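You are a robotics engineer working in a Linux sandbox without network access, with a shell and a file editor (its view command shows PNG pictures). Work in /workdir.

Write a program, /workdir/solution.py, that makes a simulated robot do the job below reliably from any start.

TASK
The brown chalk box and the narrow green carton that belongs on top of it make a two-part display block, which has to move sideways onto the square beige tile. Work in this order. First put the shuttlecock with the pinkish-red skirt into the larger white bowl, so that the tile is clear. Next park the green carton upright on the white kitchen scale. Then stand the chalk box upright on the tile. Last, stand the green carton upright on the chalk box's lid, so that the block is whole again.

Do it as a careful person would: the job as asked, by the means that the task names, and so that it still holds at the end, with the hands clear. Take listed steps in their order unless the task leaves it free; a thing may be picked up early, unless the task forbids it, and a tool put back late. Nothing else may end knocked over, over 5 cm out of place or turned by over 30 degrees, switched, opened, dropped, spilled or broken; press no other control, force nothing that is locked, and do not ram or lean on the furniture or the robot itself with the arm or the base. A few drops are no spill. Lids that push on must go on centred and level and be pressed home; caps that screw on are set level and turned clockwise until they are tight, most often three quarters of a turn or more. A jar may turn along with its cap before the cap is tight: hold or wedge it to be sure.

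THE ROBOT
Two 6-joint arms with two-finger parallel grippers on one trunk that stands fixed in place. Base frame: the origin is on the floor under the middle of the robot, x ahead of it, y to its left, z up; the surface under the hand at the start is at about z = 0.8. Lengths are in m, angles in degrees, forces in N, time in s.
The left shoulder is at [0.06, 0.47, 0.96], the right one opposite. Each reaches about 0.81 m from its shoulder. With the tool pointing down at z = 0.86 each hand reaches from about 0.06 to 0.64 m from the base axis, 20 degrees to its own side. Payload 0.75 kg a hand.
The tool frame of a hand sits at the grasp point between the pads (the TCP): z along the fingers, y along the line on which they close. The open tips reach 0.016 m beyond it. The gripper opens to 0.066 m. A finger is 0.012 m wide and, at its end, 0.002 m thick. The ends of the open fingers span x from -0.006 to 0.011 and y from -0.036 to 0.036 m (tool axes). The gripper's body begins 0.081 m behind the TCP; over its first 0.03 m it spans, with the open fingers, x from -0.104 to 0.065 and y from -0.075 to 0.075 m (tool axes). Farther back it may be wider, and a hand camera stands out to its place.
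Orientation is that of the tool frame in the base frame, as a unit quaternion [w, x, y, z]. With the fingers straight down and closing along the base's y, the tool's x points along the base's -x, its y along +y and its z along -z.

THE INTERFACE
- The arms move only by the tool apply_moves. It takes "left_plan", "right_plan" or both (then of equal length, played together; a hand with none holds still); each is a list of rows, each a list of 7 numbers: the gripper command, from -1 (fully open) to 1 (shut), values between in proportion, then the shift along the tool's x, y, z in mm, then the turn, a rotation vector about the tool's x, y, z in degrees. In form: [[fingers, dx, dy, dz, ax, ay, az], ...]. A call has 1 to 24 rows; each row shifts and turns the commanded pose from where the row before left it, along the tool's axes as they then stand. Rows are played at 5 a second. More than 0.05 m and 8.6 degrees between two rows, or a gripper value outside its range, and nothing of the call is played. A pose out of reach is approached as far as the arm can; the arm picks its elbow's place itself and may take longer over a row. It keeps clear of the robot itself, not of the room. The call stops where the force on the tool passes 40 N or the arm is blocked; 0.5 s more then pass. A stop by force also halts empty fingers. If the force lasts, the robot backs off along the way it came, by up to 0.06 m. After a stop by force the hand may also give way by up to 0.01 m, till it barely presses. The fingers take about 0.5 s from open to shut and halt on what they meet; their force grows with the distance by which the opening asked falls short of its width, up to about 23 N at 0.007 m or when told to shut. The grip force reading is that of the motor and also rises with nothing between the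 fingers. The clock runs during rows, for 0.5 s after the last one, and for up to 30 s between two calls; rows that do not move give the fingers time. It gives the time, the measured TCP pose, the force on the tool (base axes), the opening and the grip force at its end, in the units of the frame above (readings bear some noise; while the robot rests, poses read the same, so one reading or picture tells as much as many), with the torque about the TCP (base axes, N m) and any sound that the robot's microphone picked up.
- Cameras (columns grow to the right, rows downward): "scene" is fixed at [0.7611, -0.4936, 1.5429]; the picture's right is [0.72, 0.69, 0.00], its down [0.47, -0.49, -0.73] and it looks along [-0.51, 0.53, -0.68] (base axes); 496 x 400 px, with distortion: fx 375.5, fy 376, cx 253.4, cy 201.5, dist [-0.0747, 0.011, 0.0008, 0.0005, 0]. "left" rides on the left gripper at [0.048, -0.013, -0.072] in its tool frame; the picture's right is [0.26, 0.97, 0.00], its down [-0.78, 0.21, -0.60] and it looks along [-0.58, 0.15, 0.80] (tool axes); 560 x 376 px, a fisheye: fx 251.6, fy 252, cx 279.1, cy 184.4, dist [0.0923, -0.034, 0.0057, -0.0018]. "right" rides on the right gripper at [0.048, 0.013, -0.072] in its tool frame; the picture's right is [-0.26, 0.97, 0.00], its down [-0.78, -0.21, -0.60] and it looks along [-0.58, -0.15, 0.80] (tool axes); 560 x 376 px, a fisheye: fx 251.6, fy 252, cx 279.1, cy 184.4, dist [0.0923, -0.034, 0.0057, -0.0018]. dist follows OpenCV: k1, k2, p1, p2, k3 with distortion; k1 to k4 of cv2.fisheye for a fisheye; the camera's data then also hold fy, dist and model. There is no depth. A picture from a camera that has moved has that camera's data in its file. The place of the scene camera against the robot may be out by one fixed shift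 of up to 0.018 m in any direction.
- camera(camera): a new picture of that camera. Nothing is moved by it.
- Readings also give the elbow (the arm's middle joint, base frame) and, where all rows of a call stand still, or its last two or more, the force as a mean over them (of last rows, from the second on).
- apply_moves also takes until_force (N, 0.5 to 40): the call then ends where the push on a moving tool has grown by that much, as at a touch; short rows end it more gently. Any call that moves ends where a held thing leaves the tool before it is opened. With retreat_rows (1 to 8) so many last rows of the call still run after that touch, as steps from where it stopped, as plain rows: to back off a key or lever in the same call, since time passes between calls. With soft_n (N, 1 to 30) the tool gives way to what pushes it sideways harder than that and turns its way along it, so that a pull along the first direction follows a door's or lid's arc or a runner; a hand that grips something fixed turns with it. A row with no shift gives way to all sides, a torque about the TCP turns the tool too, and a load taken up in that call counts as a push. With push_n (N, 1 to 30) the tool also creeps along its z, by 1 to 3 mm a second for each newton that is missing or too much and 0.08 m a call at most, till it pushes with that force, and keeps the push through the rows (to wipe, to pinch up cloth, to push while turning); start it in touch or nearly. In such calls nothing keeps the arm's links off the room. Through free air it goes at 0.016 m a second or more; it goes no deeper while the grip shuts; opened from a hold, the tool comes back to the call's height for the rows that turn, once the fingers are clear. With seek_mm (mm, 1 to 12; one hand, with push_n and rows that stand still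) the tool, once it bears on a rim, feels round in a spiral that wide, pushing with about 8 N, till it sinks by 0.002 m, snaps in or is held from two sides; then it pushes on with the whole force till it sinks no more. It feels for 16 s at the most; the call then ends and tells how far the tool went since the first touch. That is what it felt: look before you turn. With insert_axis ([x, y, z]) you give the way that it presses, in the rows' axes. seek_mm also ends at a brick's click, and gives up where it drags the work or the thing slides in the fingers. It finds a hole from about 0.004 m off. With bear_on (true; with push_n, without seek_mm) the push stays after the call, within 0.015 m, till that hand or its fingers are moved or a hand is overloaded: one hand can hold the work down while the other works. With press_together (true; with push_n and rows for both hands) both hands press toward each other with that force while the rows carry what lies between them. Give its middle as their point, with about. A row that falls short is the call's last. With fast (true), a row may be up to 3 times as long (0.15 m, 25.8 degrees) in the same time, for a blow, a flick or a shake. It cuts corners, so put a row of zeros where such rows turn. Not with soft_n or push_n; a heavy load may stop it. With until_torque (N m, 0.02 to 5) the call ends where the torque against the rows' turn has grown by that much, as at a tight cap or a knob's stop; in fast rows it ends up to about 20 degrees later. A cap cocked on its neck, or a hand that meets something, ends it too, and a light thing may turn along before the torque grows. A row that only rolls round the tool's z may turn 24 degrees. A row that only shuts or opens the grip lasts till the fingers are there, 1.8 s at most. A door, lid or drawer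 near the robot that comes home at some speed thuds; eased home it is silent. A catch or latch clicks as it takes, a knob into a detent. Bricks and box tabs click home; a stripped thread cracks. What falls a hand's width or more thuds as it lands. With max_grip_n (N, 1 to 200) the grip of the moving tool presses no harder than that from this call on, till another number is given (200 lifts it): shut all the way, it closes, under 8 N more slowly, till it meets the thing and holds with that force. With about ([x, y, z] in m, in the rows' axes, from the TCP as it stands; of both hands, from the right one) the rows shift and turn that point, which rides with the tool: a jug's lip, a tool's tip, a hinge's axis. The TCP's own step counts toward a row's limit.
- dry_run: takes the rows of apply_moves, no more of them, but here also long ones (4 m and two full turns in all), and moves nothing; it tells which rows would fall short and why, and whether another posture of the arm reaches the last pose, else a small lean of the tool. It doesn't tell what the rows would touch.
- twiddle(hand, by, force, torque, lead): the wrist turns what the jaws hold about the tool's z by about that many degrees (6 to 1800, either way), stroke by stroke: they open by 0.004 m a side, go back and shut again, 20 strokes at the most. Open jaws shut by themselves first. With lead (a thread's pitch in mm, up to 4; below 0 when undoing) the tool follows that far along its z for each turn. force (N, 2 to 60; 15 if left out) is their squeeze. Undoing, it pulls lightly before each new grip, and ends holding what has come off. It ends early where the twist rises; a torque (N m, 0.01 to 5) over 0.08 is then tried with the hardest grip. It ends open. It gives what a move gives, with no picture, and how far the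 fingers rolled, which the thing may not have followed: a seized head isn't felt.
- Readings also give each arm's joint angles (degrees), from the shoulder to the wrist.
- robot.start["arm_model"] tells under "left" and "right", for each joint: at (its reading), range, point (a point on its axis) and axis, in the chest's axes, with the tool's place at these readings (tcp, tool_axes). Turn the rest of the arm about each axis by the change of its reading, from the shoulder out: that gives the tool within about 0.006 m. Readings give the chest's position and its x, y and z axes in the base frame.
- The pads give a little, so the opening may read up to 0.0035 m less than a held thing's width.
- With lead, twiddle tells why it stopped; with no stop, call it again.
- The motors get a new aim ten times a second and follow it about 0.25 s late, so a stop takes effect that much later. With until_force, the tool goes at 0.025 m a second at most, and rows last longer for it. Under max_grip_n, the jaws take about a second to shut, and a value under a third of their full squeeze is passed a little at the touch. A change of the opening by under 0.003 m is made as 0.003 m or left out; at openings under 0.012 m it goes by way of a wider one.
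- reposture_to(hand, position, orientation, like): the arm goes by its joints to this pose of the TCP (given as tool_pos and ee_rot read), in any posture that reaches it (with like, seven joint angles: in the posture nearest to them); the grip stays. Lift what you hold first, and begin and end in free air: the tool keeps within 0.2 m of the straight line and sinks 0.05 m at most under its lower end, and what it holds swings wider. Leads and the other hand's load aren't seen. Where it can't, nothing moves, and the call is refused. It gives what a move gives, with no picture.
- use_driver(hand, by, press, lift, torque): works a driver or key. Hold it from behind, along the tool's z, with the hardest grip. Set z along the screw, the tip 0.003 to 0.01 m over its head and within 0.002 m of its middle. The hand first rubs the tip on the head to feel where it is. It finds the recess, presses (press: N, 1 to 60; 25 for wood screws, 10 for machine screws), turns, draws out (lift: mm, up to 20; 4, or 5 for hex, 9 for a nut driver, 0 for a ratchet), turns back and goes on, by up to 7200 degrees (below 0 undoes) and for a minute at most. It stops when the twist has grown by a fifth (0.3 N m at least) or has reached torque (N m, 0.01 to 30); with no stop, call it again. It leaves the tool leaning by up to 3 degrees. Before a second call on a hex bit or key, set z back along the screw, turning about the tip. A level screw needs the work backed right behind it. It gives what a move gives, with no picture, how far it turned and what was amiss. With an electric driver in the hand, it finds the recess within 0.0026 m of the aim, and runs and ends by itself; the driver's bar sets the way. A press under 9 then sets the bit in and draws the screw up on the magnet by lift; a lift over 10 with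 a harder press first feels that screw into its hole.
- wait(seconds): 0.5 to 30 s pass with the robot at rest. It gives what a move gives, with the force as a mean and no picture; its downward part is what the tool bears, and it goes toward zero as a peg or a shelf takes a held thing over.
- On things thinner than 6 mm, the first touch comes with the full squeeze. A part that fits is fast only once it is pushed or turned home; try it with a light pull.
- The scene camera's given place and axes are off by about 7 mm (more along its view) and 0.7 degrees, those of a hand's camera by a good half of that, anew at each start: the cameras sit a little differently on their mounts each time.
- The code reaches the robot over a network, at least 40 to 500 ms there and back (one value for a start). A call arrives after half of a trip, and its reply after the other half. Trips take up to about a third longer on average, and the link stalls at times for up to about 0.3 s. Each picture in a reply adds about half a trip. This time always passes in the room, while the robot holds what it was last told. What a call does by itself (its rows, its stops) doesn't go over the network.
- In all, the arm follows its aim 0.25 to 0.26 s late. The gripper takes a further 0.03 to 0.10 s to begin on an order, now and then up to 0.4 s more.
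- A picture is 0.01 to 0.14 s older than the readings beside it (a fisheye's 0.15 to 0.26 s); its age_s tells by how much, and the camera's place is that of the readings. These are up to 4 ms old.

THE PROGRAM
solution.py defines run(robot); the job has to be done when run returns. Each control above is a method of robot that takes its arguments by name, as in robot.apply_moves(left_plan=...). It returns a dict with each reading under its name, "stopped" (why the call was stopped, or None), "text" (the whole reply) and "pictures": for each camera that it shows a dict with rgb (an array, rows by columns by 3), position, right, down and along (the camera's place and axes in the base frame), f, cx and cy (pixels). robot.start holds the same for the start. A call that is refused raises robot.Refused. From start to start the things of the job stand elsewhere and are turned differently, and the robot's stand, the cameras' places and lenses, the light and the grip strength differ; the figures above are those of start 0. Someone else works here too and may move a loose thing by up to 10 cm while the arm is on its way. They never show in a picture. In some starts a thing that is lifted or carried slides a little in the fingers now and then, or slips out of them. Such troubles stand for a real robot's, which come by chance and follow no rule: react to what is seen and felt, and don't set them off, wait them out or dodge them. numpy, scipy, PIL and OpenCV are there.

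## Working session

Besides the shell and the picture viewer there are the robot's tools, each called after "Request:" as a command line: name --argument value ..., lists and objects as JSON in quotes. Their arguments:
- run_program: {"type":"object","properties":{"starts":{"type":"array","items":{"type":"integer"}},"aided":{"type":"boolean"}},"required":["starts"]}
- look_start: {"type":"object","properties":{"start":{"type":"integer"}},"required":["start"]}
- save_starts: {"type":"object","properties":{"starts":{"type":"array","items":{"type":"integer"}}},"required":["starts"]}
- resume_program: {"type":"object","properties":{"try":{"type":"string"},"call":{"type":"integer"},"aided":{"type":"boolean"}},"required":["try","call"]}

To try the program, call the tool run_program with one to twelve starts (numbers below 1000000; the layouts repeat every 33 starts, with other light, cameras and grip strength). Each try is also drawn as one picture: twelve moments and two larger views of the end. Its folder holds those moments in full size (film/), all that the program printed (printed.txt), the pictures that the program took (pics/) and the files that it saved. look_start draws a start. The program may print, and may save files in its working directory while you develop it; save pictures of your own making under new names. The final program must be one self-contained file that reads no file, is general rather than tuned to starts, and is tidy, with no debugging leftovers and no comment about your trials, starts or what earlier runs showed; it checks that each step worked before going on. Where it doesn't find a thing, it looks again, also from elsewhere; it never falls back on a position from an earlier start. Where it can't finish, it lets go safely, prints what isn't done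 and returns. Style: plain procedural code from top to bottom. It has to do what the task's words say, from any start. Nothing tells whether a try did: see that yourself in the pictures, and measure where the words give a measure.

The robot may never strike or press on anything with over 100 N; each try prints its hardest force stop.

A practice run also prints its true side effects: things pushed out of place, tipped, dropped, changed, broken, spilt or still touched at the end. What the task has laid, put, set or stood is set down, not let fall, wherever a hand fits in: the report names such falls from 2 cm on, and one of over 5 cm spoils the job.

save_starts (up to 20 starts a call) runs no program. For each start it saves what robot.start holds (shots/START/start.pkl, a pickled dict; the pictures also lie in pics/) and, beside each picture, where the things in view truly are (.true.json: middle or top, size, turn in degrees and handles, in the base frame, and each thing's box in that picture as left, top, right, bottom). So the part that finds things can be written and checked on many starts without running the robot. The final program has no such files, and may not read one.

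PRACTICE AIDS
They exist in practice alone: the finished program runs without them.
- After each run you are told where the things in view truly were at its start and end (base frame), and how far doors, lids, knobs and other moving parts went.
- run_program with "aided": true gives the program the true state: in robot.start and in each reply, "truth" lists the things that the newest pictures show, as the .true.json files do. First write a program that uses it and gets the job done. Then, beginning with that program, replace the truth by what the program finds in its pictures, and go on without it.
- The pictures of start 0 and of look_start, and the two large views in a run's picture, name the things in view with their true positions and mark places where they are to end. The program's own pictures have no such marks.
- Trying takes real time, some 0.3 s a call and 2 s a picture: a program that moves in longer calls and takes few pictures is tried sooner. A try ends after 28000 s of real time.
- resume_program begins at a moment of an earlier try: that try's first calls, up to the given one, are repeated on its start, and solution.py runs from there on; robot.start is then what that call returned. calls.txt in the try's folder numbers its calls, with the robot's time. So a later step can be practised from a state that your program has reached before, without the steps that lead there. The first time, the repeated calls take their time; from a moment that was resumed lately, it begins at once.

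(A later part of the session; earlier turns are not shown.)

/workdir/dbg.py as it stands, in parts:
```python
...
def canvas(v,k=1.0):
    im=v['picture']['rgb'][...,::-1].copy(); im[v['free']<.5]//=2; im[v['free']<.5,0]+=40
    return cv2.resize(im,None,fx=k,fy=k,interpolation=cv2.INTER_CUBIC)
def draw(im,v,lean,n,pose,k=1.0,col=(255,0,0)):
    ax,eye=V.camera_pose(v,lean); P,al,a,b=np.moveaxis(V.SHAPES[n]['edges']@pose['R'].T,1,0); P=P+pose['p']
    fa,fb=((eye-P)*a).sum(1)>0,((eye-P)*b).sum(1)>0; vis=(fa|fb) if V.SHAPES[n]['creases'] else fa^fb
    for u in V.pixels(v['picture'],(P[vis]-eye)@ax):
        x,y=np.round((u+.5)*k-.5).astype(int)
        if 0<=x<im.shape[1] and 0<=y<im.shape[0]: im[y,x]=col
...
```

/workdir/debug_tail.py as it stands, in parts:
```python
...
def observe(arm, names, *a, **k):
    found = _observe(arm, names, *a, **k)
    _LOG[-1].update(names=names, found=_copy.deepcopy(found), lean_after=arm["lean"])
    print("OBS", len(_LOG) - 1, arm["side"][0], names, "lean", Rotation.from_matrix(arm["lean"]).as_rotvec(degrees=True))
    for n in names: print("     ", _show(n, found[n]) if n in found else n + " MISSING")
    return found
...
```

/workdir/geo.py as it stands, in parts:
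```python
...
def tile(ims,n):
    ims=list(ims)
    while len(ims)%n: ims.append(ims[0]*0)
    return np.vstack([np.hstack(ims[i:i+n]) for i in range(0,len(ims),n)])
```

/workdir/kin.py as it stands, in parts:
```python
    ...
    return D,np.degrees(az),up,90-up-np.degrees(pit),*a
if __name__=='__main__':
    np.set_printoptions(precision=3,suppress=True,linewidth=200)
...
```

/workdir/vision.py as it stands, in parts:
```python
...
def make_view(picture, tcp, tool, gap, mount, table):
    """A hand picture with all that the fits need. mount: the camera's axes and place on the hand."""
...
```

```bash
cd /workdir && grep -n "" runs/004_start0/printed.txt | cut -c1-200 | sed -n 1,150p
```

```text
1:  mv l #1 2.3 [-127.    62.6   83.6] -> [ 178.7  237.2 1200.8] rot [ 0.4 -0.1  0.1] F [  4.5 -10.3   8.3] gap 66.0 J [ 73 -18  83 -14 108  53]  
2:  mv r #2 4.2 [-76.6 -92.4  33.6] -> [ 199.9 -178.2 1166.7] rot [-0.5  0.2 -0.3] F [ 5.  13.5 11.9] gap 66.0 J [ 72  -9  81 -13 100  54]  
3:SURVEY 0 r bowl [ 327.6 -290.3  797.2] 4 tilt 0.0 e 1.00 f 0.86 sh 1.00 sc 1.43 err [-7.4 -7.3 -2.8] yaw 0.1
4:  mv r #4 5.8 [ 0.1 -1.8  3.3] -> [ 199.3 -179.7 1166.8] rot [-1.   0.3 -0.2] F [ 1.2  1.1 -8.4] gap 66.0 J [ 72  -9  81 -13 101  54]  
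5:SURVEY 1 r shuttlecock [ 338.4 -115.5  810.3] 19 tilt 0.0 e 0.84 f 0.87 sh 1.00 sc 1.27 err [  6.6 -10.7  -1.7] yaw -0.0
6:  mv r #6 10.4 [ 110.7   54.4 -206.5] -> [ 310.4 -127.4  973. ] rot [ 0.7 -0.2 -0.1] F [-0.1  0.3  5.6] gap 66.0 J [57  9 96 -6 66 40]  
7:OBS 2 r ['shuttlecock'] lean [0.1 0.7 0. ]
8:      shuttlecock [ 335.3 -111.3  806.7] 19 tilt 0.0 e 0.69 f 0.97 sh 0.93 sc 1.15 err [ 3.5 -6.5 -5.3] yaw 0.1
9:  mv r #8 12.8 [ 20.1  14.5 -86.3] -> [ 329.9 -109.5  887.9] rot [ 0.9 -0.3  0.3] F [2.1 3.5 7.9] gap 66.0 J [56 19 99 -8 53 41]  
10:OBS 3 r ['shuttlecock'] lean [-0.1  1.6 -0. ]
11:      shuttlecock [ 335.1 -110.3  807.6] 19 tilt 0.0 e 0.66 f 0.98 sh 0.80 sc 1.08 err [ 3.3 -5.4 -4.4] yaw -0.0
12:  mv r #10 15.6 [  5.2  -0.8 -41.3] -> [ 335.6 -109.4  847.1] rot [ 0.8 -0.3  0.3] F [1.4 4.  6.5] gap 66.0 J [ 55  23 101  -8  47  41]  
13:  mv r #11 16.7 [ -0.5  -0.9 -18.5] -> [ 335.8 -110.   829.8] rot [ 0.9 -0.3  0.1] F [ 1.8  4.  10. ] gap 66.0 J [ 55  25 102  -9  44  42]  
14:  mv r #12 18.4 [0. 0. 0.] -> [ 337.4 -111.1  829.3] rot [ 0.7 -0.6 -0.1] F [1.4 2.  9.9] gap 31.8 J [ 55  25 102  -9  44  42]  
15:      TRUE pink shuttlecock [0.311, -0.113, 0.831] -> [0.307, -0.119, 0.86] -88.0 tilt 85
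16:  mv r #13 19.9 [ 0.  0. 50.] -> [ 333.  -116.8  856.9] rot [-1.3  0.8  0.1] F [ -1.4  -2.  -10.3] gap 31.6 J [ 55  22 100  -8  51  41]  
17:      TRUE pink shuttlecock [0.307, -0.119, 0.86] -> [0.308, -0.118, 0.881] -88.0 tilt 85
18:  mv r #14 21.0 [ 0.   0.  22.4] -> [ 333.7 -115.9  878.6] rot [-1.3  0.8  0.1] F [ -1.4  -1.8 -10.5] gap 31.6 J [55 20 98 -8 55 40]  
19:      TRUE pink shuttlecock [0.308, -0.118, 0.881] -> [0.308, -0.118, 0.94] -88.0 tilt 85
20:  mv r #15 22.5 [ 0.   0.  56.4] -> [ 334.5 -116.4  936.6] rot [-1.3  0.8 -0. ] F [ -2.4  -1.2 -10.3] gap 31.6 J [55 16 93 -7 64 39]  
21:      TRUE pink shuttlecock [0.308, -0.118, 0.94] -> [0.333, -0.201, 0.967] -85.0 tilt 86
22:  mv r #16 24.3 [ 22.7 -84.9  22.3] -> [ 358.8 -198.7  964.2] rot [-0.5  0.9 -0.2] F [11.9 13.1  2.5] gap 31.6 J [ 45   5 103  -6  63  28]  
23:OBS 4 r ['bowl'] lean [0.1 0.9 0. ]
24:      bowl [ 333.3 -289.   801.6] 6 tilt 0.0 e 0.69 f 0.28 sh 0.63 sc 0.72 err [-1.7 -6.   1.6] yaw -0.3
25:      TRUE pink shuttlecock [0.333, -0.201, 0.967] -> [0.334, -0.281, 0.929] -86.0 tilt 86
26:  mv r #18 26.6 [  0.9 -81.2 -40.9] -> [ 358.5 -278.4  926.4] rot [-0.   0.8  0.1] F [13.  10.3  0.5] gap 31.6 J [ 34  -1 118  -4  53  17]  
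27:OBS 5 r ['bowl'] lean [-0.2  0.8  0. ]
28:      bowl [ 333.7 -288.9  798.5] 7 tilt 0.0 e 0.72 f 0.33 sh 0.62 sc 0.77 err [-1.3 -5.9 -1.5] yaw 0.3
29:      TRUE pink shuttlecock [0.334, -0.281, 0.929] -> [0.337, -0.282, 0.883] -82.0 tilt 87
30:  mv r #20 28.5 [  1.6  -1.4 -56.3] -> [ 361.5 -278.8  880.9] rot [ 0.9 -0.7  0.1] F [2.5 2.4 7.2] gap 31.6 J [ 34   3 123  -4  42  17]  
31:      TRUE pink shuttlecock [0.337, -0.282, 0.883] -> [0.339, -0.283, 0.845] -82.0 tilt 87
32:  mv r #21 29.8 [ -1.4  -1.  -39.8] -> [ 362.8 -279.5  843.1] rot [ 0.8 -0.7  0.2] F [3.8 2.2 6.2] gap 31.6 J [ 34   8 126  -4  34  18]  
33:      TRUE pink shuttlecock [0.339, -0.283, 0.845] -> [0.341, -0.282, 0.838] -97.0 tilt 82
34:  mv r #22 31.6 [0. 0. 0.] -> [ 362.9 -279.8  842.9] rot [ 0.8 -0.7  0.1] F [-1.8 -0.4 -2.2] gap 46.6 J [ 34   8 126  -4  34  18]  
35:  mv r #23 33.5 [-12.3  -4.2  67.8] -> [ 344.9 -289.   894.4] rot [-0.1  1.1 -0.2] F [ -0.7  -1.2 -10.6] gap 46.6 J [ 34   0 125  -3  46  17]  
36:  mv r #24 35.2 [-30.1  -6.4  74.1] -> [ 318.7 -297.   968.3] rot [-0.4  1.   0.3] F [ -0.3  -0.7 -10. ] gap 65.6 J [ 36 -12 122  -3  61  18]  
37:OBS 6 r ['bowl'] lean [1.1 0.3 0. ]
38:      bowl [ 334.9 -286.9  797.2] 6 tilt 0.0 e 1.00 f 0.73 sh 0.93 sc 1.33 err [-0.1 -3.9 -2.8] yaw 0.1
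39:  mv r #27 38.2 [ -0.3 171.5   1.7] -> [ 317.3 -127.4  980.3] rot [ 0.3 -0.3  0.2] F [ -8.3 -14.2  -5.4] gap 65.6 J [55 13 89 -4 75 46]  
40:OBS 8 r ['tile'] lean [ 2.6 -0.6  0. ]
41:      tile [356.5 -79.  795.9] -0 tilt 0.0 e 0.55 f -0.12 sh 0.97 sc 0.49 err [ 6.5 -1.  -4.1] yaw -0.3
42:  mv r #29 40.0 [ 19.2  38.4 -14.4] -> [337.5 -86.4 966.2] rot [ 0.6 -0.3  0.3] F [-12.2 -17.   -5.9] gap 65.6 J [56 23 76 -4 79 46]  
43:OBS 9 r ['tile'] lean [ 2.6 -0.6  0. ]
44:      tile MISSING
45:find_tile: the tile is not where it was
46:  mv r #31 41.5 [ 0.  0. 30.] -> [336.7 -84.4 989.9] rot [ 0.1 -0.   0. ] F [ -8.2 -14.1  -7.5] gap 65.6 J [56 23 72 -4 84 46]  
47:  mv l #32 42.6 [ 0.  0. 30.] -> [ 176.8  242.9 1230.9] rot [-0.4 -0.5  0.2] F [ -1.9   8.3 -14.3] gap 66.0 J [ 73 -17  75 -14 113  52]  
48:  mv r #33 45.1 [  0.    0.  120.1] -> [ 335.2  -85.2 1116.5] rot [ 0.5 -0.1 -0.2] F [-15.4 -21.9 -16.6] gap 65.6 J [ 56  28  39  -5 112  44]  
49:  mv r #34 46.7 [-75.2  25.2   3.5] -> [ 262.   -55.8 1109.3] rot [-0.9  0.5  0.1] F [10.9 24.6 13.4] gap 65.6 J [ 67  21  52  -8 104  45]  
50:SURVEY 10 r tile [349.7 -83.  793.9] -1 tilt 0.0 e 0.57 f -0.12 sh 1.00 sc 0.51 err [-0.3 -5.  -6.1] yaw -0.9
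51:  mv r #36 49.6 [  67.7  -37.2 -145.4] -> [327.7 -97.  982.3] rot [ 0.7 -0.6  0.4] F [1.5 3.8 7.6] gap 65.6 J [56 19 79 -5 80 47]  
52:OBS 11 r ['tile'] lean [ 2.7 -0.6  0. ]
53:      tile [356.2 -78.9 795.9] -0 tilt 0.0 e 0.51 f -0.09 sh 1.00 sc 0.46 err [ 6.2 -0.9 -4.1] yaw -0.4
54:  mv l #38 51.4 [  3.2  -2.9 -30.9] -> [ 182.5  234.9 1198.5] rot [ 0.8 -0.2  0.2] F [  1.9 -11.9  12.7] gap 66.0 J [ 72 -18  83 -14 107  52]  
55:SURVEY 12 l scale [364.7 314.5 800.6] 3 tilt 0.0 e 1.00 f 0.82 sh 1.00 sc 1.41 err [14.7 14.5  0.6] yaw 3.5
56:  mv l #40 54.2 [-2.5  5.1  1.5] -> [ 181.1  238.9 1200.1] rot [ 0.3 -0.3  0.1] F [ 4.4 -8.5  7. ] gap 66.0 J [ 72 -19  83 -14 107  52]  
57:SURVEY 13 l box [335.2 139.1 792.1] 38 tilt 0.0 e 0.68 f 0.27 sh 1.00 sc 0.81 err [ 5.2 18.1 -7.9] yaw 3.4
58:  mv l #42 57.4 [ 92.  -21.4 -83. ] -> [ 270.8  221.7 1125.1] rot [-0.6 -0.6  0.2] F [-0.3 -0.6  7.3] gap 66.0 J [ 49 -20 101   1  76  -2]  
59:OBS 14 l ['box', 'carton'] lean [ 0.6 -3.   0. ]
60:      box [335.1 130.  792.2] 39 tilt 0.0 e 0.77 f 0.47 sh 1.00 sc 1.00 err [ 5.1  9.  -7.8] yaw 3.8
61:      carton [335.1 130.2 913. ] 39 tilt 0.0 e 0.71 f 0.39 sh 1.00 sc 0.90 err [ 5.1  9.2 -5. ] yaw 3.9
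62:  mv l #44 59.9 [ 39.2 -60.4 -25.1] -> [ 311.3  162.6 1094. ] rot [ 0.2 -0.4  0.1] F [-7.6 10.4 -6.1] gap 66.0 J [49 -6 93  3 72 -2]  
63:OBS 15 l ['box', 'carton'] lean [ 0.6 -2.9  0. ]
64:      box [331.5 129.1 794.7] 39 tilt 0.0 e 0.77 f 0.58 sh 0.81 sc 0.99 err [ 1.5  8.1 -5.3] yaw 3.9
65:      carton [331.9 128.3 914.7] 38 tilt 0.0 e 0.83 f 0.66 sh 1.00 sc 1.16 err [ 1.9  7.3 -3.3] yaw 3.5
66:  mv l #46 62.0 [ 11.3 -22.5  -9.3] -> [ 321.3  141.3 1086.7] rot [0.  0.  0.2] F [-7.7 11.2 -6.2] gap 66.0 J [50 -2 90  3 72 -1]  
67:OBS 16 l ['carton'] lean [ 0.5 -2.9  0. ]
68:      carton [331.4 127.6 915.1] 39 tilt 0.0 e 0.85 f 0.56 sh 1.00 sc 1.13 err [ 1.4  6.6 -2.9] yaw 3.6
69:  mv l #48 64.4 [ 10.1 -13.7 -30.6] -> [ 333.2  125.7 1059.7] rot [-0.6 -0.5  0.2] F [ 1.4 -0.9  6.8] gap 66.0 J [50  1 91  3 66 -1]  
70:  mv l #49 66.1 [ -1.8   1.9 -47.6] -> [ 332.1  127.4 1012.5] rot [-0.6 -0.5  0.2] F [ 1.  -1.1  6. ] gap 66.0 J [50  2 99  3 57 -2]  
71:   TEXT t: 67.9 | left_tool_pos: [0.332, 0.1272, 1.0115] | left_ee_rot: [0.159, 0.422, 0.887, -0.1] | left_wrist_force: [3.8, -3.3, 8.9] | left_mean force: [3.6, -2.92, 9.2] | left_torque: [0.39, 0
72:  mv l #50 67.9 [0. 0. 0.] -> [ 332.   127.2 1011.5] rot [-0.5 -0.6  0.2] F [ 3.8 -3.3  8.9] gap 43.0 J [ 50   2 100   3  57  -2]  
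73:      TRUE gel carton [0.33, 0.121, 0.986] -> [0.329, 0.122, 1.021] -145.0 tilt 2
74:  mv l #51 69.4 [ 0.  0. 50.] -> [ 330.8  127.4 1045.8] rot [1.  0.6 0.2] F [-3.1  4.8 -8.2] gap 43.0 J [50  2 92  3 66 -1]  
75:      TRUE gel carton [0.329, 0.122, 1.021] -> [0.329, 0.122, 1.034] -145.0 tilt 2
76:  mv l #52 70.5 [ 0.   0.  15.7] -> [ 330.7  127.4 1058.9] rot [1.1 0.8 0.1] F [ -1.3   1.3 -10.4] gap 43.0 J [50  2 90  3 69 -1]  
77:      TRUE gel carton [0.329, 0.122, 1.034] -> [0.357, 0.391, 1.04] -163.0 tilt 2
78:  mv l #53 74.2 [ 25.6 263.    0.6] -> [ 357.6  389.6 1068.6] rot [-0.2  0.6  0.5] F [ 8.8 -1.3 -1. ] gap 43.0 J [  2 -14 106  21  83 -70]  
79:      TRUE gel carton [0.357, 0.391, 1.04] -> [0.355, 0.393, 0.964] -164.0 tilt 2
80:  mv l #54 76.0 [ -1.3   0.8 -83.6] -> [355.4 390.9 992.9] rot [-0.2 -0.4 -0.1] F [ 2.  -0.7  4.9] gap 43.0 J [  1 -13 120  23  69 -77]  
81:OBS 17 l ['scale'] lean [-0.6 -3.7  0.1]
82:      scale [357.6 287.6 801.3] 3 tilt 0.0 e 0.55 f 0.18 sh 0.94 sc 0.63 err [  7.6 -12.4   1.3] yaw 2.7
83:      TRUE gel carton [0.355, 0.393, 0.964] -> [0.371, 0.288, 0.922] -164.0 tilt 3
84:  mv l #56 78.8 [  20.4 -103.1  -37.2] -> [372.1 288.6 949.9] rot [-0.4  0.6  0.2] F [-11.2   5.5  -2.2] gap 43.0 J [ 20  -2 117  21  57 -60]  
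85:OBS 18 l ['scale'] lean [ 1.3 -3.9 -0. ]
86:      scale [351.4 302.  797.2] 3 tilt 0.0 e 0.71 f 0.51 sh 0.48 sc 0.77 err [ 1.4  2.  -2.8] yaw 3.0
87:      TRUE gel carton [0.372, 0.288, 0.922] -> [0.374, 0.297, 0.897] -164.0 tilt 3
88:  mv l #58 81.4 [ -1.9  11.  -30.4] -> [374.7 297.3 924.8] rot [-0.4 -0.3 -0.1] F [ 1.6 -0.8  6.2] gap 43.0 J [ 19   0 120  23  52 -64]  
89:      TRUE gel carton [0.374, 0.297, 0.897] -> [0.374, 0.297, 0.893] -164.0 tilt 3
90:  mv l #59 82.2 [-0. -0. -4.] -> [374.7 297.6 920.9] rot [-0.5 -0.4  0.2] F [ 1.3 -0.6  6.5] gap 43.0 J [ 19   0 121  23  51 -65]  
91:      TRUE gel carton [0.374, 0.297, 0.893] -> [0.375, 0.297, 0.889] -164.0 tilt 3
92:  mv l #60 83.1 [-0. -0. -4.] -> [375.5 297.5 917.3] rot [-0.5 -0.4  0.2] F [2.2 1.  6.5] gap 43.0 J [ 19   0 121  24  50 -65]  
93:  mv l #61 84.1 [-0. -0. -4.] -> [375.5 297.2 914.7] rot [-0.5 -0.5  0. ] F [ 2.3  0.3 10.1] gap 43.0 J [ 19   1 121  24  50 -65]  
94:  mv l #62 84.9 [-0. -0. -4.] -> [376.4 296.5 914.3] rot [-1.  -0.7  0.4] F [ 3.4  0.2 17.4] gap 43.2 J [ 19   1 121  24  49 -66]  
95:  mv l #63 85.8 [0. 0. 3.] -> [376.6 296.3 914.4] rot [-1.  -0.9  0.4] F [-1.4  0.5  9.8] gap 43.2 J [ 19   1 121  24  49 -66]  
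96:  mv l #64 87.3 [0. 0. 0.] -> [376.  297.2 911.6] rot [-0.6 -0.4  0.2] F [-2.1  0.3  2.1] gap 66.0 J [ 19   1 121  24  49 -66]  
97:  mv l #65 89.6 [-6.1 32.6 89. ] -> [364.5 328.7 987.5] rot [ 0.   1.2 -0.1] F [ 1.3 -2.1 -8.8] gap 66.0 J [ 14  -8 115  21  66 -64]  
98:  mv l #66 91.0 [-25.   59.1  27.7] -> [ 344.5  389.  1019.6] rot [-0.3  0.5  0.2] F [12.2 -1.4 -0.4] gap 66.0 J [  1 -15 117  23  76 -74]  
99:OBS 19 l ['scale', 'carton'] lean [ 0.3 -2.8  0. ]
100:      scale [354.1 291.7 799.8] 3 tilt 0.0 e 0.84 f 0.62 sh 0.90 sc 1.11 err [ 4.1 -8.3 -0.2] yaw 2.6
101:      carton [381.2 293.5 814.7] 18 tilt 0.0 e 0.68 f 0.49 sh 1.00 sc 0.92 err [ 6.2 -5.5 -3.3] yaw 2.2
102:  mv r #68 93.4 [ 0.   0.  57.7] -> [ 328.3  -98.  1024. ] rot [-0.6  0.3 -0. ] F [-5.7 -8.1 -8.8] gap 65.6 J [56 20 70 -4 90 46]  
103:  mv r #69 94.5 [ 0.  0. 16.] -> [ 328.4  -98.  1040.3] rot [-0.5  0.2  0. ] F [-6.1 -9.3 -9.4] gap 65.6 J [56 20 67 -4 93 46]  
104:  mv r #70 98.8 [  89.8 -192.    29.7] -> [ 415.3 -289.4 1076.3] rot [ 0.4  0.  -0.3] F [-16.5  -2.3  -9.1] gap 65.6 J [ 13   7  83  28  93 -92]  
105:OBS 20 r ['tile'] lean [ 2.7 -0.6  0. ]
106:      tile MISSING
107:  mv l #72 100.1 [ 0.   0.  10.4] -> [ 342.3  389.  1025.6] rot [-0.5  1.2 -0.1] F [ 1.5 -1.2 -9.1] gap 66.0 J [  1 -15 116  23  78 -73]  
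108:  mv l #73 103.4 [  59.2 -203.3  -32.9] -> [ 399.9  186.5 1003.3] rot [-0.2 -0.2  0.7] F [-16.6  10.4  -6.3] gap 66.0 J [  30   23   73   22   94 -110]  
109:OBS 21 l ['box'] lean [-0.9 -2.9  0.1]
110:      box [333.8 122.4 800.9] 38 tilt 0.0 e 0.66 f -0.04 sh 1.00 sc 0.64 err [3.8 1.4 0.9] yaw 2.9
111:  mv l #75 105.7 [-66.1 -64.1 -14.4] -> [338.9 123.7 977.5] rot [0.8 0.6 0. ] F [10.2 -8.1  0.1] gap 66.0 J [  41   22   78   23   88 -103]  
112:OBS 22 l ['box'] lean [-0.7 -3.4  0.1]
113:      box [392.7 175.4 803.3] 38 tilt 0.0 e 0.61 f 0.66 sh 0.28 sc 0.64 err [62.7 54.4  3.3] yaw 3.0
114:  mv l #78 110.8 [-17.1  -3.6  23.8] -> [ 327.   120.4 1000.5] rot [ 4.7 -1.5 95.5] F [-11.7  16.2  -5.3] gap 66.0 J [  51   35   53    4  116 -175]  
115:OBS 23 l ['box'] lean [-1.6 -2.6  0.1]
116:      box [335.1 128.2 802.1] 39 tilt 0.0 e 0.71 f 0.29 sh 0.82 sc 0.80 err [5.1 7.2 2.1] yaw 4.3
117:  mv l #81 113.1 [77.8 64.8 -0.4] -> [ 325.9  119.3 1001.4] rot [ -4.5   1.8 -85.9] F [-10.8  14.3  -4.6] gap 66.0 J [  51   35   52    4  116 -175]  
118:  mv l #82 114.2 [78.9 65.9 -1.3] -> [346.1  94.2 999.1] rot [ -4.4   1.8 -86.5] F [-20.   22.5  -8.6] gap 66.0 J [  52   47   32    4  126 -175]  
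119:  mv l #83 115.0 [58.7 91.   1. ] -> [347.2  93.2 998.8] rot [ -4.5   1.6 -86.5] F [-19.   22.8  -8.5] gap 66.0 J [  52   48   30    4  126 -175]  
120:  mv l #84 115.9 [57.6 92.   1.3] -> [349.6  92.5 996.2] rot [ -4.5   1.5 -86.4] F [ 5.2 -6.9  4.7] gap 66.0 J [  51   48   30    4  126 -175]  
121:OBS 24 l ['box'] lean [-1.9 -1.   0.1]
122:      box [332.6 126.3 800.4] 39 tilt 0.0 e 0.81 f 0.37 sh 0.98 sc 0.99 err [2.6 5.3 0.4] yaw 3.6
123:  mv l #86 117.4 [-17.   33.8  -7.8] -> [352.2  93.9 995.5] rot [ -3.7   2.9 -85.4] F [-14.1  16.3  -5.3] gap 66.0 J [  51   48   30    4  126 -175]  
124:  mv l #87 118.3 [-19.6  32.4  -7.1] -> [355.2  94.8 995.4] rot [ -3.5   2.6 -85. ] F [-20.3  23.9  -7.7] gap 66.0 J [  51   48   29    3  126 -175]  
125:  mv l #88 119.2 [-22.6  31.5  -7. ] -> [358.7  96.5 993.2] rot [ -3.2   2.5 -84.5] F [ 6.5 -9.3  6.3] gap 66.0 J [  50   48   30    3  125 -175]  
126:  mv l #89 120.0 [-26.1  29.8  -4.8] -> [361.3  98.7 992.9] rot [ -3.3   2.6 -84. ] F [-10.9  13.6  -2.7] gap 66.0 J [  50   48   30    3  125 -175]  
127:OBS 25 l ['box'] lean [-1.9 -0.9  0.1]
128:      box [332.  125.2 802.1] 38 tilt 0.0 e 0.79 f 0.33 sh 0.99 sc 0.95 err [2.  4.2 2.1] yaw 3.5
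129:  mv l #91 121.5 [-29.3  26.5 -25.8] -> [362.  101.  988.2] rot [ -3.2   3.3 -83.6] F [  8.8 -11.    6.9] gap 66.0 J [  50   48   31    3  125 -175]  
130:  mv l #92 122.4 [-30.   24.2 -21.1] -> [364.2 102.7 980.1] rot [ -3.1   3.8 -83.2] F [ 15.1 -18.    5.9] gap 66.0 J [  49   48   33    3  123 -175]  
131:  mv l #93 123.3 [-32.2  22.5 -13. ] -> [364.9 105.2 975.3] rot [ -2.8   4.6 -82.9] F [ 18.  -21.4   6.1] gap 66.0 J [  49   48   34    3  123 -175]  
132:  mv l #94 124.2 [-32.9  20.   -8.2] -> [366.8 108.8 968.8] rot [ -2.7   5.1 -82.3] F [ 24.  -26.9   4.6] gap 66.0 J [  49   48   36    3  122 -175]  
133:OBS 26 l ['box'] lean [-2.  -0.7  0.1]
134:      box [332.6 124.9 802.4] 39 tilt 0.0 e 0.80 f 0.37 sh 0.97 sc 0.98 err [2.6 3.9 2.4] yaw 3.5
135:  mv l #96 125.7 [-34.2  16.1 -20.4] -> [367.3 112.2 967. ] rot [ -2.7   5.1 -82.1] F [ 23.1 -27.5   4.7] gap 66.0 J [  48   47   39    3  120 -175]  
136:  mv l #97 126.7 [-34.7  12.7 -18.6] -> [366.9 119.5 963.8] rot [ -2.4   5.  -81.4] F [ 21.5 -25.5   4.5] gap 66.0 J [  48   44   44    3  118 -175]  
137:  mv l #98 127.5 [-34.3   5.4 -15.4] -> [365.2 126.4 960.2] rot [ -2.2   5.3 -80.9] F [ 20.7 -23.5   3.8] gap 66.0 J [  47   43   48    2  116 -175]  
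138:  mv l #99 128.4 [-32.6  -1.5 -11.8] -> [362.2 134.3 957.5] rot [ -1.9   5.1 -80.5] F [ 19.3 -22.7   3.3] gap 66.0 J [  47   40   52    2  113 -175]  
139:OBS 27 l ['box'] lean [-1.9 -0.8  0.1]
140:      box [333.1 125.  802.5] 39 tilt 0.0 e 0.72 f 0.25 sh 0.93 sc 0.82 err [3.1 4.  2.5] yaw 3.8
141:  mv l #101 130.2 [-29.1  -9.3  -2. ] -> [346.7 158.8 958.4] rot [ -1.9   5.1 -80. ] F [ 16.6 -17.8   0.9] gap 66.0 J [  46   33   65    2  108 -175]  
142:  mv l #102 131.5 [-13.6 -33.8  -2.9] -> [314.4 170.2 960.1] rot [ -2.2   4.7 -81. ] F [ 15.6 -15.4   1.2] gap 66.0 J [  48   26   76    3  103 -174]  
143:  mv l #103 132.8 [ 18.7 -45.2  -4.6] -> [270.9 143.3 957. ] rot [ -1.9   4.6 -81. ] F [ 13.8 -17.3   1.2] gap 66.0 J [  54   25   78    5  102 -168]  
144:  mv l #104 134.2 [ 62.2 -18.3  -1.5] -> [263.7  83.8 966.6] rot [ -2.3   2.8 -81. ] F [-11.4  18.2  -5.1] gap 66.0 J [  59   33   62    7  107 -163]  
145:OBS 28 l ['box'] lean [-1.9 -1.3  0.1]
146:      box [331.2 132.3 803. ] 39 tilt 0.0 e 0.94 f 0.87 sh 0.56 sc 1.15 err [ 1.2 11.3  3. ] yaw 4.0
147:  mv l #106 136.3 [67.5 48.5 -2. ] -> [304.2  37.9 962.1] rot [ -2.4   2.8 -81. ] F [-13.2  20.3  -3.7] gap 66.0 J [  58   56   21    8  126 -161]  
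148:  mv l #107 137.2 [27.  94.4  2.5] -> [306.6  38.7 959.4] rot [ -2.4   2.9 -80.9] F [ 4.9 -7.4  4.5] gap 66.0 J [  58   56   21    8  126 -161]  
149:  mv l #108 138.1 [24.6 93.6  5.2] -> [308.4  38.8 960.8] rot [ -2.6   2.6 -80.8] F [-12.9  18.6  -3.5] gap 66.0 J [  58   57   20    8  126 -161]  
150:  mv l #109 139.1 [22.8 93.5  3.8] -> [310.3  39.4 960.8] rot [ -2.5   2.4 -80.9] F [-2.   2.8  3.1] gap 66.0 J [  57   57   20    8  126 -161]  
```

```bash
cd /workdir && tail -62 runs/004_start1/printed.txt | head -40 | cut -c1-230
```

```text
      TRUE chalk box [0.418, 0.105, 0.862] -> [0.418, 0.107, 0.882] -9.0 tilt 2
  mv l #81 105.6 [ 0.   0.  28.1] -> [424.5 111.3 932.7] rot [2.4 2.6 0.5] F [ -0.1   0.  -15.5] gap 54.7 J [ 49  26  79 -12  65  45]  
      TRUE chalk box [0.418, 0.107, 0.882] -> [0.418, 0.106, 0.902] -9.0 tilt 2
  mv l #82 106.6 [ 0.   0.  18.8] -> [424.5 111.  952.4] rot [2.4 2.6 0.6] F [  0.3  -0.7 -15.4] gap 54.7 J [ 49  25  77 -12  68  45]  
      TRUE chalk box [0.418, 0.106, 0.902] -> [0.375, -0.082, 0.921] -59.0 tilt 1
  mv l #83 109.4 [ -47.5 -186.6   -0.6] -> [379.2 -76.2 973.5] rot [1.1 0.2 0.4] F [-13.1  23.9  -9.8] gap 54.7 J [59 54 21  3 86  0]  
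OBS 25 r ['tile', 'box'] lean [-0.5 -1.7 -0.2]
      tile [374.9 -60.4 806.8] 85 tilt 0.0 e 0.42 f 0.01 sh 1.00 sc 0.43 err [24.9 20.6  6.8] yaw -5.1
      box [399.2 -42.9 871.8] 107 tilt 8.5 e 0.47 f 0.73 sh 1.00 sc 0.83 err [24.2 39.1 10.8] yaw -13.8
      TRUE chalk box [0.375, -0.082, 0.921] -> [0.351, -0.098, 0.877] -60.0 tilt 2
  mv l #85 111.4 [-24.7 -15.7 -25. ] -> [355.  -92.8 930.5] rot [ 2.4  0.9 -0.1] F [ 16.6 -28.6  -0.8] gap 54.7 J [62 54 30  2 79  2]  
OBS 26 r ['tile', 'box'] lean [-1.5 -0.1 -0.1]
      tile [367.2 -64.9 804.8] 83 tilt 0.0 e 0.48 f -0.06 sh 1.00 sc 0.45 err [17.2 16.1  4.8] yaw -6.6
      box [378.8 -85.9 829.9] 108 tilt 4.3 e 0.58 f 0.85 sh 1.00 sc 1.01 err [27.8 12.1 14.9] yaw -11.6
      TRUE chalk box [0.351, -0.098, 0.877] -> [0.347, -0.092, 0.872] -59.0 tilt 1
   TEXT t: 113.0 | left_tool_pos: [0.3523, -0.0875, 0.9254] | left_ee_rot: [0.113, 0.489, 0.86, -0.09] | left_wrist_force: [-16.2, 32.0, -9.5] | left_torque: [-0.16, 0.04, -0.07] | left_finger_gap: 0.0547 | left_grasp_force: 33.3 
  mv l #87 113.0 [-13.1  24.8  15.1] -> [352.3 -87.5 925.4] rot [0. 0. 0.] F [-16.2  32.   -9.5] gap 54.7 J [62 52 34  2 77  2] stopped in row 2 (left hand): the force on the tool passed its limit at 40 N (the readings are from af
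box_to_tile: stopped in row 2 (left hand): the force on the tool passed its limit at 40 N (the readings are from after the stop); the commanded pose is now the measured one
   TEXT t: 113.8 | left_tool_pos: [0.3524, -0.0877, 0.9252] | left_ee_rot: [0.112, 0.489, 0.861, -0.09] | left_wrist_force: [6.1, -12.5, 3.2] | left_torque: [0.28, 0.33, -0.05] | left_finger_gap: 0.0547 | left_grasp_force: 32.1 | 
  mv r #88 113.8 [ 0.  0. 30.] -> [ 410.  -289.4 1082.4] rot [0. 0. 0.] F [ 2.3 -0.9  2.9] gap 66.0 J [ 11   6  85  34  93 -94] stopped in row 1 (left hand): the force on the tool passed its limit at 40 N (the readings are from af
Traceback (most recent call last):
  File "solution.py", line 743, in run
    step(right, left, attempt)
    ~~~~^^^^^^^^^^^^^^^^^^^^^^
  File "solution.py", line 720, in box_to_tile
    stand_on(right, left, "box", "tile", TILE_Z - TABLE_Z, None)
    ~~~~~~~~^^^^^^^^^^^^^^^^^^^^^^^^^^^^^^^^^^^^^^^^^^^^^^^^^^^^
  File "solution.py", line 686, in stand_on
    carry(left, top + UP * clearance, heading)
    ~~~~~^^^^^^^^^^^^^^^^^^^^^^^^^^^^^^^^^^^^^
  File "solution.py", line 544, in carry
    go(arm, base - tool_axes(heading, load["tilt"]) @ load["p"], heading, load["tilt"], tolerance, step=0.02)
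    ~~^^^^^^^^^^^^^^^^^^^^^^^^^^^^^^^^^^^^^^^^^^^^^^^^^^^^^^^^^^^^^^^^^^^^^^^^^^^^^^^^^^^^^^^^^^^^^^^^^^^^^^^
  File "solution.py", line 430, in go
    move(arm, position - read(arm, "tool_pos"), arm["lean"].T @ tool_axes(heading, tilt), step, rest=1)
    ~~~~^^^^^^^^^^^^^^^^^^^^^^^^^^^^^^^^^^^^^^^^^^^^^^^^^^^^^^^^^^^^^^^^^^^^^^^^^^^^^^^^^^^^^^^^^^^^^^^
  File "solution.py", line 781, in move
    try: _move(arm, shift, *a, **k)
         ~~~~~^^^^^^^^^^^^^^^^^^^^^
  File "solution.py", line 413, in move
```

```bash
cd /workdir && grep -v "^   TEXT" runs/004_start1/printed.txt | cut -c1-170 | grep -n "" | sed -n '1,125p' | grep -v "TRUE\|mv r" | sed -n '1,200p' | awk 'NR<32 && /mv l/ {next} {print}'; grep TEXT runs/004_start1/printed.txt | cut -c1-420
```

```text
3:SURVEY 0 r bowl [ 302.  -363.5  796.5] -17 tilt 0.0 e 1.00 f 0.73 sh 1.00 sc 1.36 err [-24.    5.5  -3.5] yaw -0.3
5:SURVEY 1 r shuttlecock [315.8 -84.2 810.3] 16 tilt 0.0 e 0.81 f 0.90 sh 1.00 sc 1.26 err [-16.   20.6  -1.7] yaw -3.4
7:OBS 2 r ['shuttlecock'] lean [-0.1  0.9  0. ]
8:      shuttlecock [320.5 -96.2 808. ] 14 tilt 0.0 e 0.78 f 0.98 sh 1.00 sc 1.27 err [-11.3   8.6  -4. ] yaw -5.3
10:OBS 3 r ['shuttlecock'] lean [-0.7  2.2 -0. ]
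11:      shuttlecock [322.8 -99.  809. ] 13 tilt 0.0 e 0.66 f 0.98 sh 0.87 sc 1.10 err [-9.   5.8 -3. ] yaw -5.8
13:OBS 4 r ['shuttlecock'] lean [-0.8  2.  -0. ]
14:      shuttlecock [324.9 -99.8 810.7] 13 tilt 0.0 e 0.66 f 0.98 sh 0.91 sc 1.12 err [-6.9  5.1 -1.3] yaw -6.1
26:OBS 5 r ['bowl'] lean [-4.2  0.3 -0.1]
27:      bowl [ 312.  -365.5  798.2] -14 tilt 0.0 e 0.69 f 0.22 sh 0.71 sc 0.72 err [-14.    3.5  -1.8] yaw -0.4
30:OBS 6 r ['bowl'] lean [-4.5  0.2 -0.1]
31:      bowl [ 325.5 -365.8  801.9] -13 tilt 0.0 e 0.74 f 0.32 sh 0.69 sc 0.80 err [-0.5  3.2  1.9] yaw -0.3
40:OBS 7 r ['bowl'] lean [-4.4 -0.3 -0.1]
41:      bowl [ 327.1 -368.5  802.7] -13 tilt 0.0 e 0.98 f 0.61 sh 0.99 sc 1.28 err [1.1 0.5 2.7] yaw -0.3
43:OBS 9 r ['tile'] lean [-3.4 -1.4 -0.1]
44:      tile [347.7 -80.4 796.7] -6 tilt 0.0 e 0.56 f -0.10 sh 1.00 sc 0.51 err [-2.3  0.6 -3.3] yaw -6.0
46:OBS 10 r ['tile'] lean [-2.9 -1.7 -0.2]
47:      tile [348.9 -76.9 798. ] -6 tilt 0.0 e 0.61 f -0.03 sh 1.00 sc 0.60 err [-1.1  4.1 -2. ] yaw -6.0
49:SURVEY 11 l scale [340.9 312.4 797.1] -0 tilt 0.0 e 0.90 f 0.29 sh 1.00 sc 1.05 err [-9.1 12.4 -2.9] yaw -0.4
51:SURVEY 12 l box [438.   83.8 797. ] 158 tilt 0.0 e 0.61 f 0.47 sh 0.91 sc 0.82 err [ 14.  -15.2  -3. ] yaw -12.0
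53:OBS 13 l ['box', 'carton'] lean [-0.4 -4.8  0. ]
54:      box [340.6 119.5 801.9] -9 tilt 0.0 e 0.84 f 0.93 sh 0.28 sc 0.89 err [-83.4  20.5   1.9] yaw 0.6
55:      carton [443.3 102.5 909.4] 82 tilt 0.0 e 0.82 f 0.01 sh 1.00 sc 0.82 err [19.3  3.5 -8.6] yaw -87.9
57:OBS 14 l ['box', 'carton'] lean [-0.4 -5.6  0. ]
58:      box MISSING
59:      carton [435.6 106.1 913.4] 81 tilt 0.0 e 0.75 f -0.12 sh 1.00 sc 0.69 err [11.6  7.1 -4.6] yaw -89.3
60:  mv l #41 52.4 [ 14.1   3.6 -15.9] -> [ 420.7  107.3 1088.5] rot [-0.8 -0.5  0.2] F [ 2.  -3.5  7.4] gap 66.0 J [ 49  22  55 -10  88  39]  
61:OBS 15 l ['carton'] lean [ 0.4 -3.9 -0. ]
62:      carton [424.6 105.5 916.6] -10 tilt 0.0 e 0.83 f -0.16 sh 0.98 sc 0.74 err [ 0.6  6.5 -1.4] yaw -0.3
63:  mv l #43 54.6 [  3.9  -1.8 -30.9] -> [ 425.1  105.5 1055.4] rot [-0.5 -0.3 -0.2] F [ 3.7 -5.5  7.3] gap 66.0 J [ 49  22  61 -10  83  39]  
64:  mv l #44 56.2 [ -0.5  -0.  -41.8] -> [ 425.1  104.4 1012. ] rot [-0.5 -0.1 -0. ] F [ 5.8 -6.3  6.8] gap 66.0 J [ 49  22  70 -10  75  41]  
65:  mv l #45 58.0 [0. 0. 0.] -> [ 424.9  104.8 1010.7] rot [-0.5 -0.1 -0. ] F [ 8.6 -9.4 10.5] gap 38.4 J [ 49  22  70 -10  74  41]  
67:  mv l #46 59.4 [ 0.  0. 50.] -> [ 423.3  107.  1054.7] rot [-0.3  0.2  0.3] F [-13.3  16.7 -10. ] gap 38.4 J [ 49  22  61 -10  83  40]  
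69:  mv l #47 63.2 [-87.9 281.3  -2.8] -> [ 337.4  388.8 1052. ] rot [-0.6  0.7  0.2] F [13.9 -2.7  3.9] gap 38.4 J [  1 -17 112  22  82 -73]  
71:  mv l #48 64.8 [ -2.   -0.5 -72.8] -> [333.8 385.4 987.9] rot [-0.7 -0.6  0.2] F [1.4 0.8 6.4] gap 38.4 J [  2 -16 124  24  69 -78]  
72:OBS 16 l ['scale'] lean [ 1.1 -1.9 -0.1]
73:      scale [349.7 288.2 802.9] -0 tilt 0.0 e 0.54 f 0.16 sh 0.96 sc 0.61 err [ -0.3 -11.8   2.9] yaw -0.0
75:  mv l #50 67.4 [ 34.1 -97.6 -32.9] -> [363.8 291.3 950.3] rot [-0.2  0.3  0. ] F [-13.1   4.8  -2.7] gap 38.4 J [ 20  -4 120  24  55 -65]  
76:OBS 17 l ['scale'] lean [ 1.5 -2.3 -0.1]
77:      scale [348.5 297.5 800.9] 1 tilt 0.0 e 0.71 f 0.26 sh 0.51 sc 0.69 err [-1.5 -2.5  0.9] yaw 0.8
79:  mv l #52 69.8 [  2.7   5.9 -29.3] -> [371.5 291.8 926.1] rot [-0.5 -0.3 -0.2] F [ 2.6 -1.1  6.7] gap 38.4 J [ 19  -1 122  26  50 -69]  
80:  mv l #53 70.6 [-0. -0. -4.] -> [370.8 292.3 922.3] rot [-0.5 -0.3  0.1] F [ 2.8 -1.2  6. ] gap 38.4 J [ 19  -1 122  26  49 -69]  
82:  mv l #54 71.4 [-0. -0. -4.] -> [371.1 292.2 917.7] rot [-0.5 -0.3  0.1] F [ 2.3 -0.4  6.3] gap 38.4 J [ 19   0 122  27  49 -70]  
83:  mv l #55 72.2 [-0. -0. -4.] -> [371.7 291.9 915.8] rot [-0.5 -0.4  0.2] F [ 1.9  0.2 10.7] gap 38.4 J [ 19   0 123  27  48 -70]  
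84:  mv l #56 73.1 [-0. -0. -4.] -> [372.9 290.3 914.9] rot [-1.2 -0.8  0.3] F [ 2.1 -1.  13.2] gap 38.4 J [ 19   0 123  28  47 -70]  
85:  mv l #57 73.9 [-0. -0. -4.] -> [373.7 289.2 914.5] rot [-1.6 -1.3  0.4] F [ 0.8 -0.5 18.7] gap 38.4 J [ 19   0 123  28  47 -71]  
86:  mv l #58 74.8 [0. 0. 3.] -> [373.8 289.2 914.4] rot [-1.6 -1.3  0.4] F [ 0.3 -0.9 14.4] gap 38.4 J [ 19   0 123  29  47 -71]  
87:  mv l #59 76.2 [0. 0. 0.] -> [372.1 291.6 908.6] rot [-0.9 -0.6 -0.1] F [ 3.2 -2.   5.9] gap 66.0 J [ 19   0 124  28  47 -71]  
88:  mv l #60 78.4 [-7.6 35.8 87.7] -> [360.  328.1 982.3] rot [-0.4  1.4 -0.4] F [-0.2 -1.7 -9.3] gap 66.0 J [ 13  -9 118  24  64 -69]  
89:  mv l #61 79.8 [-20.1  55.6  36.6] -> [ 342.4  384.2 1020.4] rot [-0.6  1.4 -0.1] F [ 1.3 -3.  -8.8] gap 66.0 J [  2 -15 117  24  76 -76]  
90:OBS 18 l ['scale', 'carton'] lean [ 0.4 -2.  -0. ]
91:      scale [349.5 286.1 805.8] 0 tilt 0.0 e 0.74 f 0.39 sh 0.90 sc 0.91 err [ -0.5 -13.9   5.8] yaw 0.1
92:      carton [381.6 263.5 815.8] 15 tilt 0.0 e 0.83 f 0.81 sh 1.00 sc 1.24 err [  7.6 -25.5  -2.2] yaw 88.4
96:OBS 19 r ['tile'] lean [-3.3 -1.7 -0.1]
97:      tile [375.7 -73.4 797.9] 84 tilt 0.0 e 0.49 f -0.14 sh 1.00 sc 0.42 err [25.7  7.6 -2.1] yaw -5.6
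98:  mv l #67 90.8 [ -90.6 -249.9  -20.5] -> [ 253.7  140.1 1008.2] rot [-0.6 -0.3  0.2] F [-4.9 14.1 -5.9] gap 66.0 J [ 68  -2 105 -18  66  65]  
99:OBS 20 l ['box'] lean [-0.8 -3.2 -0. ]
100:      box [426.5 111.5 798.3] 172 tilt 0.0 e 0.79 f 0.25 sh 1.00 sc 0.92 err [ 2.5 12.5 -1.7] yaw 1.8
101:  mv l #69 92.9 [ 83.7 -15.8 -11.9] -> [335.4 122.1 998.9] rot [-0.2 -0.3 -0.2] F [-9.1 13.9 -5.2] gap 66.0 J [ 58   9  92 -16  67  54]  
102:OBS 21 l ['box'] lean [-0.3 -3.4 -0. ]
103:      box [427.4 108.7 798. ] 172 tilt 0.0 e 0.82 f 0.06 sh 1.00 sc 0.85 err [ 3.4  9.7 -2. ] yaw 1.8
104:  mv l #71 95.0 [ 92.  -13.4 -12.9] -> [426.7 104.9 985.4] rot [-0.1 -0.2  0.2] F [-12.8  15.2  -5.7] gap 66.0 J [ 50  22  75 -13  68  45]  
105:OBS 22 l ['box'] lean [-0.1 -4.2 -0. ]
106:      box [425.9 105.  799.1] 172 tilt 0.0 e 0.84 f 0.06 sh 0.69 sc 0.78 err [ 1.9  6.  -0.9] yaw 1.9
107:  mv l #73 96.5 [ -0.8   0.1 -21.3] -> [427.7 103.4 970.1] rot [-0.7 -0.5 -0.2] F [ 2.4 -3.7  7.1] gap 66.0 J [ 49  23  77 -12  66  45]  
108:OBS 23 l ['box'] lean [-0.1 -4.1 -0. ]
109:      box [425.5 105.4 798.5] 172 tilt 0.0 e 0.84 f 0.16 sh 0.77 sc 0.85 err [ 1.5  6.4 -1.5] yaw 1.9
110:  mv l #75 98.2 [ -2.2   2.  -25.6] -> [425.  106.  944.4] rot [-0.7 -0.1 -0.2] F [ 1.5 -2.1  6.2] gap 66.0 J [ 49  24  81 -13  61  46]  
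111:OBS 24 l ['box'] lean [-0.3 -3.7 -0. ]
112:      box [425.9 105.6 798.4] 172 tilt 0.0 e 0.88 f 0.42 sh 0.83 sc 1.03 err [ 1.9  6.6 -1.6] yaw 1.9
113:  mv l #77 100.3 [  0.9  -0.4 -24. ] -> [426.3 105.5 919. ] rot [-0.7 -0.2 -0.3] F [ 1.  -2.7  6.5] gap 66.0 J [ 49  25  84 -13  57  47]  
114:  mv l #78 101.5 [ -0.4   0.1 -27.6] -> [427.7 104.7 890.8] rot [-0.7 -0.2 -0.2] F [ 1.5 -3.3  5.9] gap 66.0 J [ 49  28  86 -14  53  48]  
115:  mv l #79 102.7 [0. 0. 0.] -> [428.4 105.1 890.3] rot [-0.7 -0.3 -0.1] F [ 4.5 -5.2  8. ] gap 54.7 J [ 49  28  86 -14  53  48]  
117:  mv l #80 104.6 [ 0.  0. 50.] -> [424.2 111.2 912.2] rot [1.8 1.9 0.4] F [ -3.9   4.7 -13.3] gap 54.7 J [ 49  27  82 -13  60  46]  
119:  mv l #81 105.6 [ 0.   0.  28.1] -> [424.5 111.3 932.7] rot [2.4 2.6 0.5] F [ -0.1   0.  -15.5] gap 54.7 J [ 49  26  79 -12  65  45]  
121:  mv l #82 106.6 [ 0.   0.  18.8] -> [424.5 111.  952.4] rot [2.4 2.6 0.6] F [  0.3  -0.7 -15.4] gap 54.7 J [ 49  25  77 -12  68  45]  
123:  mv l #83 109.4 [ -47.5 -186.6   -0.6] -> [379.2 -76.2 973.5] rot [1.1 0.2 0.4] F [-13.1  23.9  -9.8] gap 54.7 J [59 54 21  3 86  0]  
124:OBS 25 r ['tile', 'box'] lean [-0.5 -1.7 -0.2]
125:      tile [374.9 -60.4 806.8] 85 tilt 0.0 e 0.42 f 0.01 sh 1.00 sc 0.43 err [24.9 20.6  6.8] yaw -5.1
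   TEXT t: 58.0 | left_tool_pos: [0.4249, 0.1048, 1.0107] | left_ee_rot: [0.143, 0.079, 0.986, -0.02] | left_wrist_force: [8.6, -9.4, 10.5] | left_mean force: [4.96, -5.78, 8.07] | left_torque: [0.25, 0.35, 0.02] | left_finger_gap: 0.0384 | left_grasp_force: 32.8 | left_joint angles: [48.8, 22.5, 0.0, 69.9, -10.1, 74.4, 41.2] | left_elbow: [0.1718, 0.342, 1.2139] | right_tool_pos: [0.3273, -0.0894, 0.9696] | right_ee
   TEXT t: 76.2 | left_tool_pos: [0.3721, 0.2916, 0.9086] | left_ee_rot: [0.155, 0.579, 0.789, -0.134] | left_wrist_force: [3.2, -2.0, 5.9] | left_mean force: [1.39, -1.58, 6.78] | left_torque: [0.01, 0.17, -0.03] | left_finger_gap: 0.066 | left_grasp_force: 0.1 | left_joint angles: [18.9, 0.5, 0.0, 123.5, 27.8, 46.6, -71.4] | left_elbow: [0.119, 0.4501, 1.259] | right_tool_pos: [0.3277, -0.0888, 0.9687] | right_ee_r
   TEXT t: 102.7 | left_tool_pos: [0.4284, 0.1051, 0.8903] | left_ee_rot: [0.159, 0.068, 0.985, -0.021] | left_wrist_force: [4.5, -5.2, 8.0] | left_mean force: [3.06, -4.05, 7.77] | left_torque: [0.04, 0.38, 0.01] | left_finger_gap: 0.0547 | left_grasp_force: 30.1 | left_joint angles: [49.0, 27.5, 0.0, 85.8, -14.0, 52.6, 48.1] | left_elbow: [0.1859, 0.326, 1.1992] | right_tool_pos: [0.4102, -0.2894, 1.0825] | right_e
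   TEXT t: 104.6 | left_tool_pos: [0.4242, 0.1112, 0.9122] | left_ee_rot: [0.138, 0.067, 0.988, 0.0] | left_wrist_force: [-3.9, 4.7, -13.3] | left_torque: [-0.19, -0.26, -0.04] | left_finger_gap: 0.0547 | left_grasp_force: 32.9 | left_joint angles: [48.9, 26.6, 0.0, 82.3, -12.7, 60.4, 46.3] | left_elbow: [0.1829, 0.329, 1.202] | right_tool_pos: [0.4103, -0.2894, 1.0825] | right_ee_rot: [-0.172, 0.762, -0.579, -0.236]
   TEXT t: 113.0 | left_tool_pos: [0.3523, -0.0875, 0.9254] | left_ee_rot: [0.113, 0.489, 0.86, -0.09] | left_wrist_force: [-16.2, 32.0, -9.5] | left_torque: [-0.16, 0.04, -0.07] | left_finger_gap: 0.0547 | left_grasp_force: 33.3 | left_joint angles: [61.7, 52.2, 0.0, 34.1, 2.0, 77.3, 2.3] | left_elbow: [0.1891, 0.2288, 1.0971] | right_tool_pos: [0.4102, -0.2893, 1.0823] | right_ee_rot: [-0.171, 0.762, -0.578, -0.237
   TEXT t: 113.8 | left_tool_pos: [0.3524, -0.0877, 0.9252] | left_ee_rot: [0.112, 0.489, 0.861, -0.09] | left_wrist_force: [6.1, -12.5, 3.2] | left_torque: [0.28, 0.33, -0.05] | left_finger_gap: 0.0547 | left_grasp_force: 32.1 | left_joint angles: [61.7, 52.4, 0.0, 33.7, 2.0, 77.6, 2.3] | left_elbow: [0.1899, 0.2288, 1.0961] | right_tool_pos: [0.41, -0.2894, 1.0824] | right_ee_rot: [-0.171, 0.761, -0.579, -0.237] | 
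```

```bash
cd /workdir && cat > vl.py <<'EOF'
"""vl.py run idx,idx,... [cols] [scale]: draw logged looks with fits"""
from dbg import *
import sys, core as C
def load(run): return pickle.load(open(f'/workdir/runs/{run}/log.pkl','rb'))
def view(e): return C.make_view(e['picture'],e['tcp'],e['tool'],e['gap'],e['mount'],e['table'])
if __name__=='__main__':
    ims=[]; cols=int(sys.argv[1]); k=float(sys.argv[2])
    for spec in sys.argv[3:]:
        run,idx=spec.split(':'); L=load(run)
        for i in idx.split(','):
            e=L[int(i)]; v=view(e); im=canvas(v,k)
            for n,p in e.get('found',{}).items(): draw(im,v,e['lean_after'],n,p,k)
            cv2.putText(im,f'{run[-7:]}:{i}',(5,im.shape[0]-8),0,0.5,(0,255,255),1); ims.append(im)
    cv2.imwrite('v/a.png',tile(ims,cols))
EOF
python3 vl.py 3 1 004_start0:9,20,22 004_start1:24,25,26
```

```text
(no output)
```

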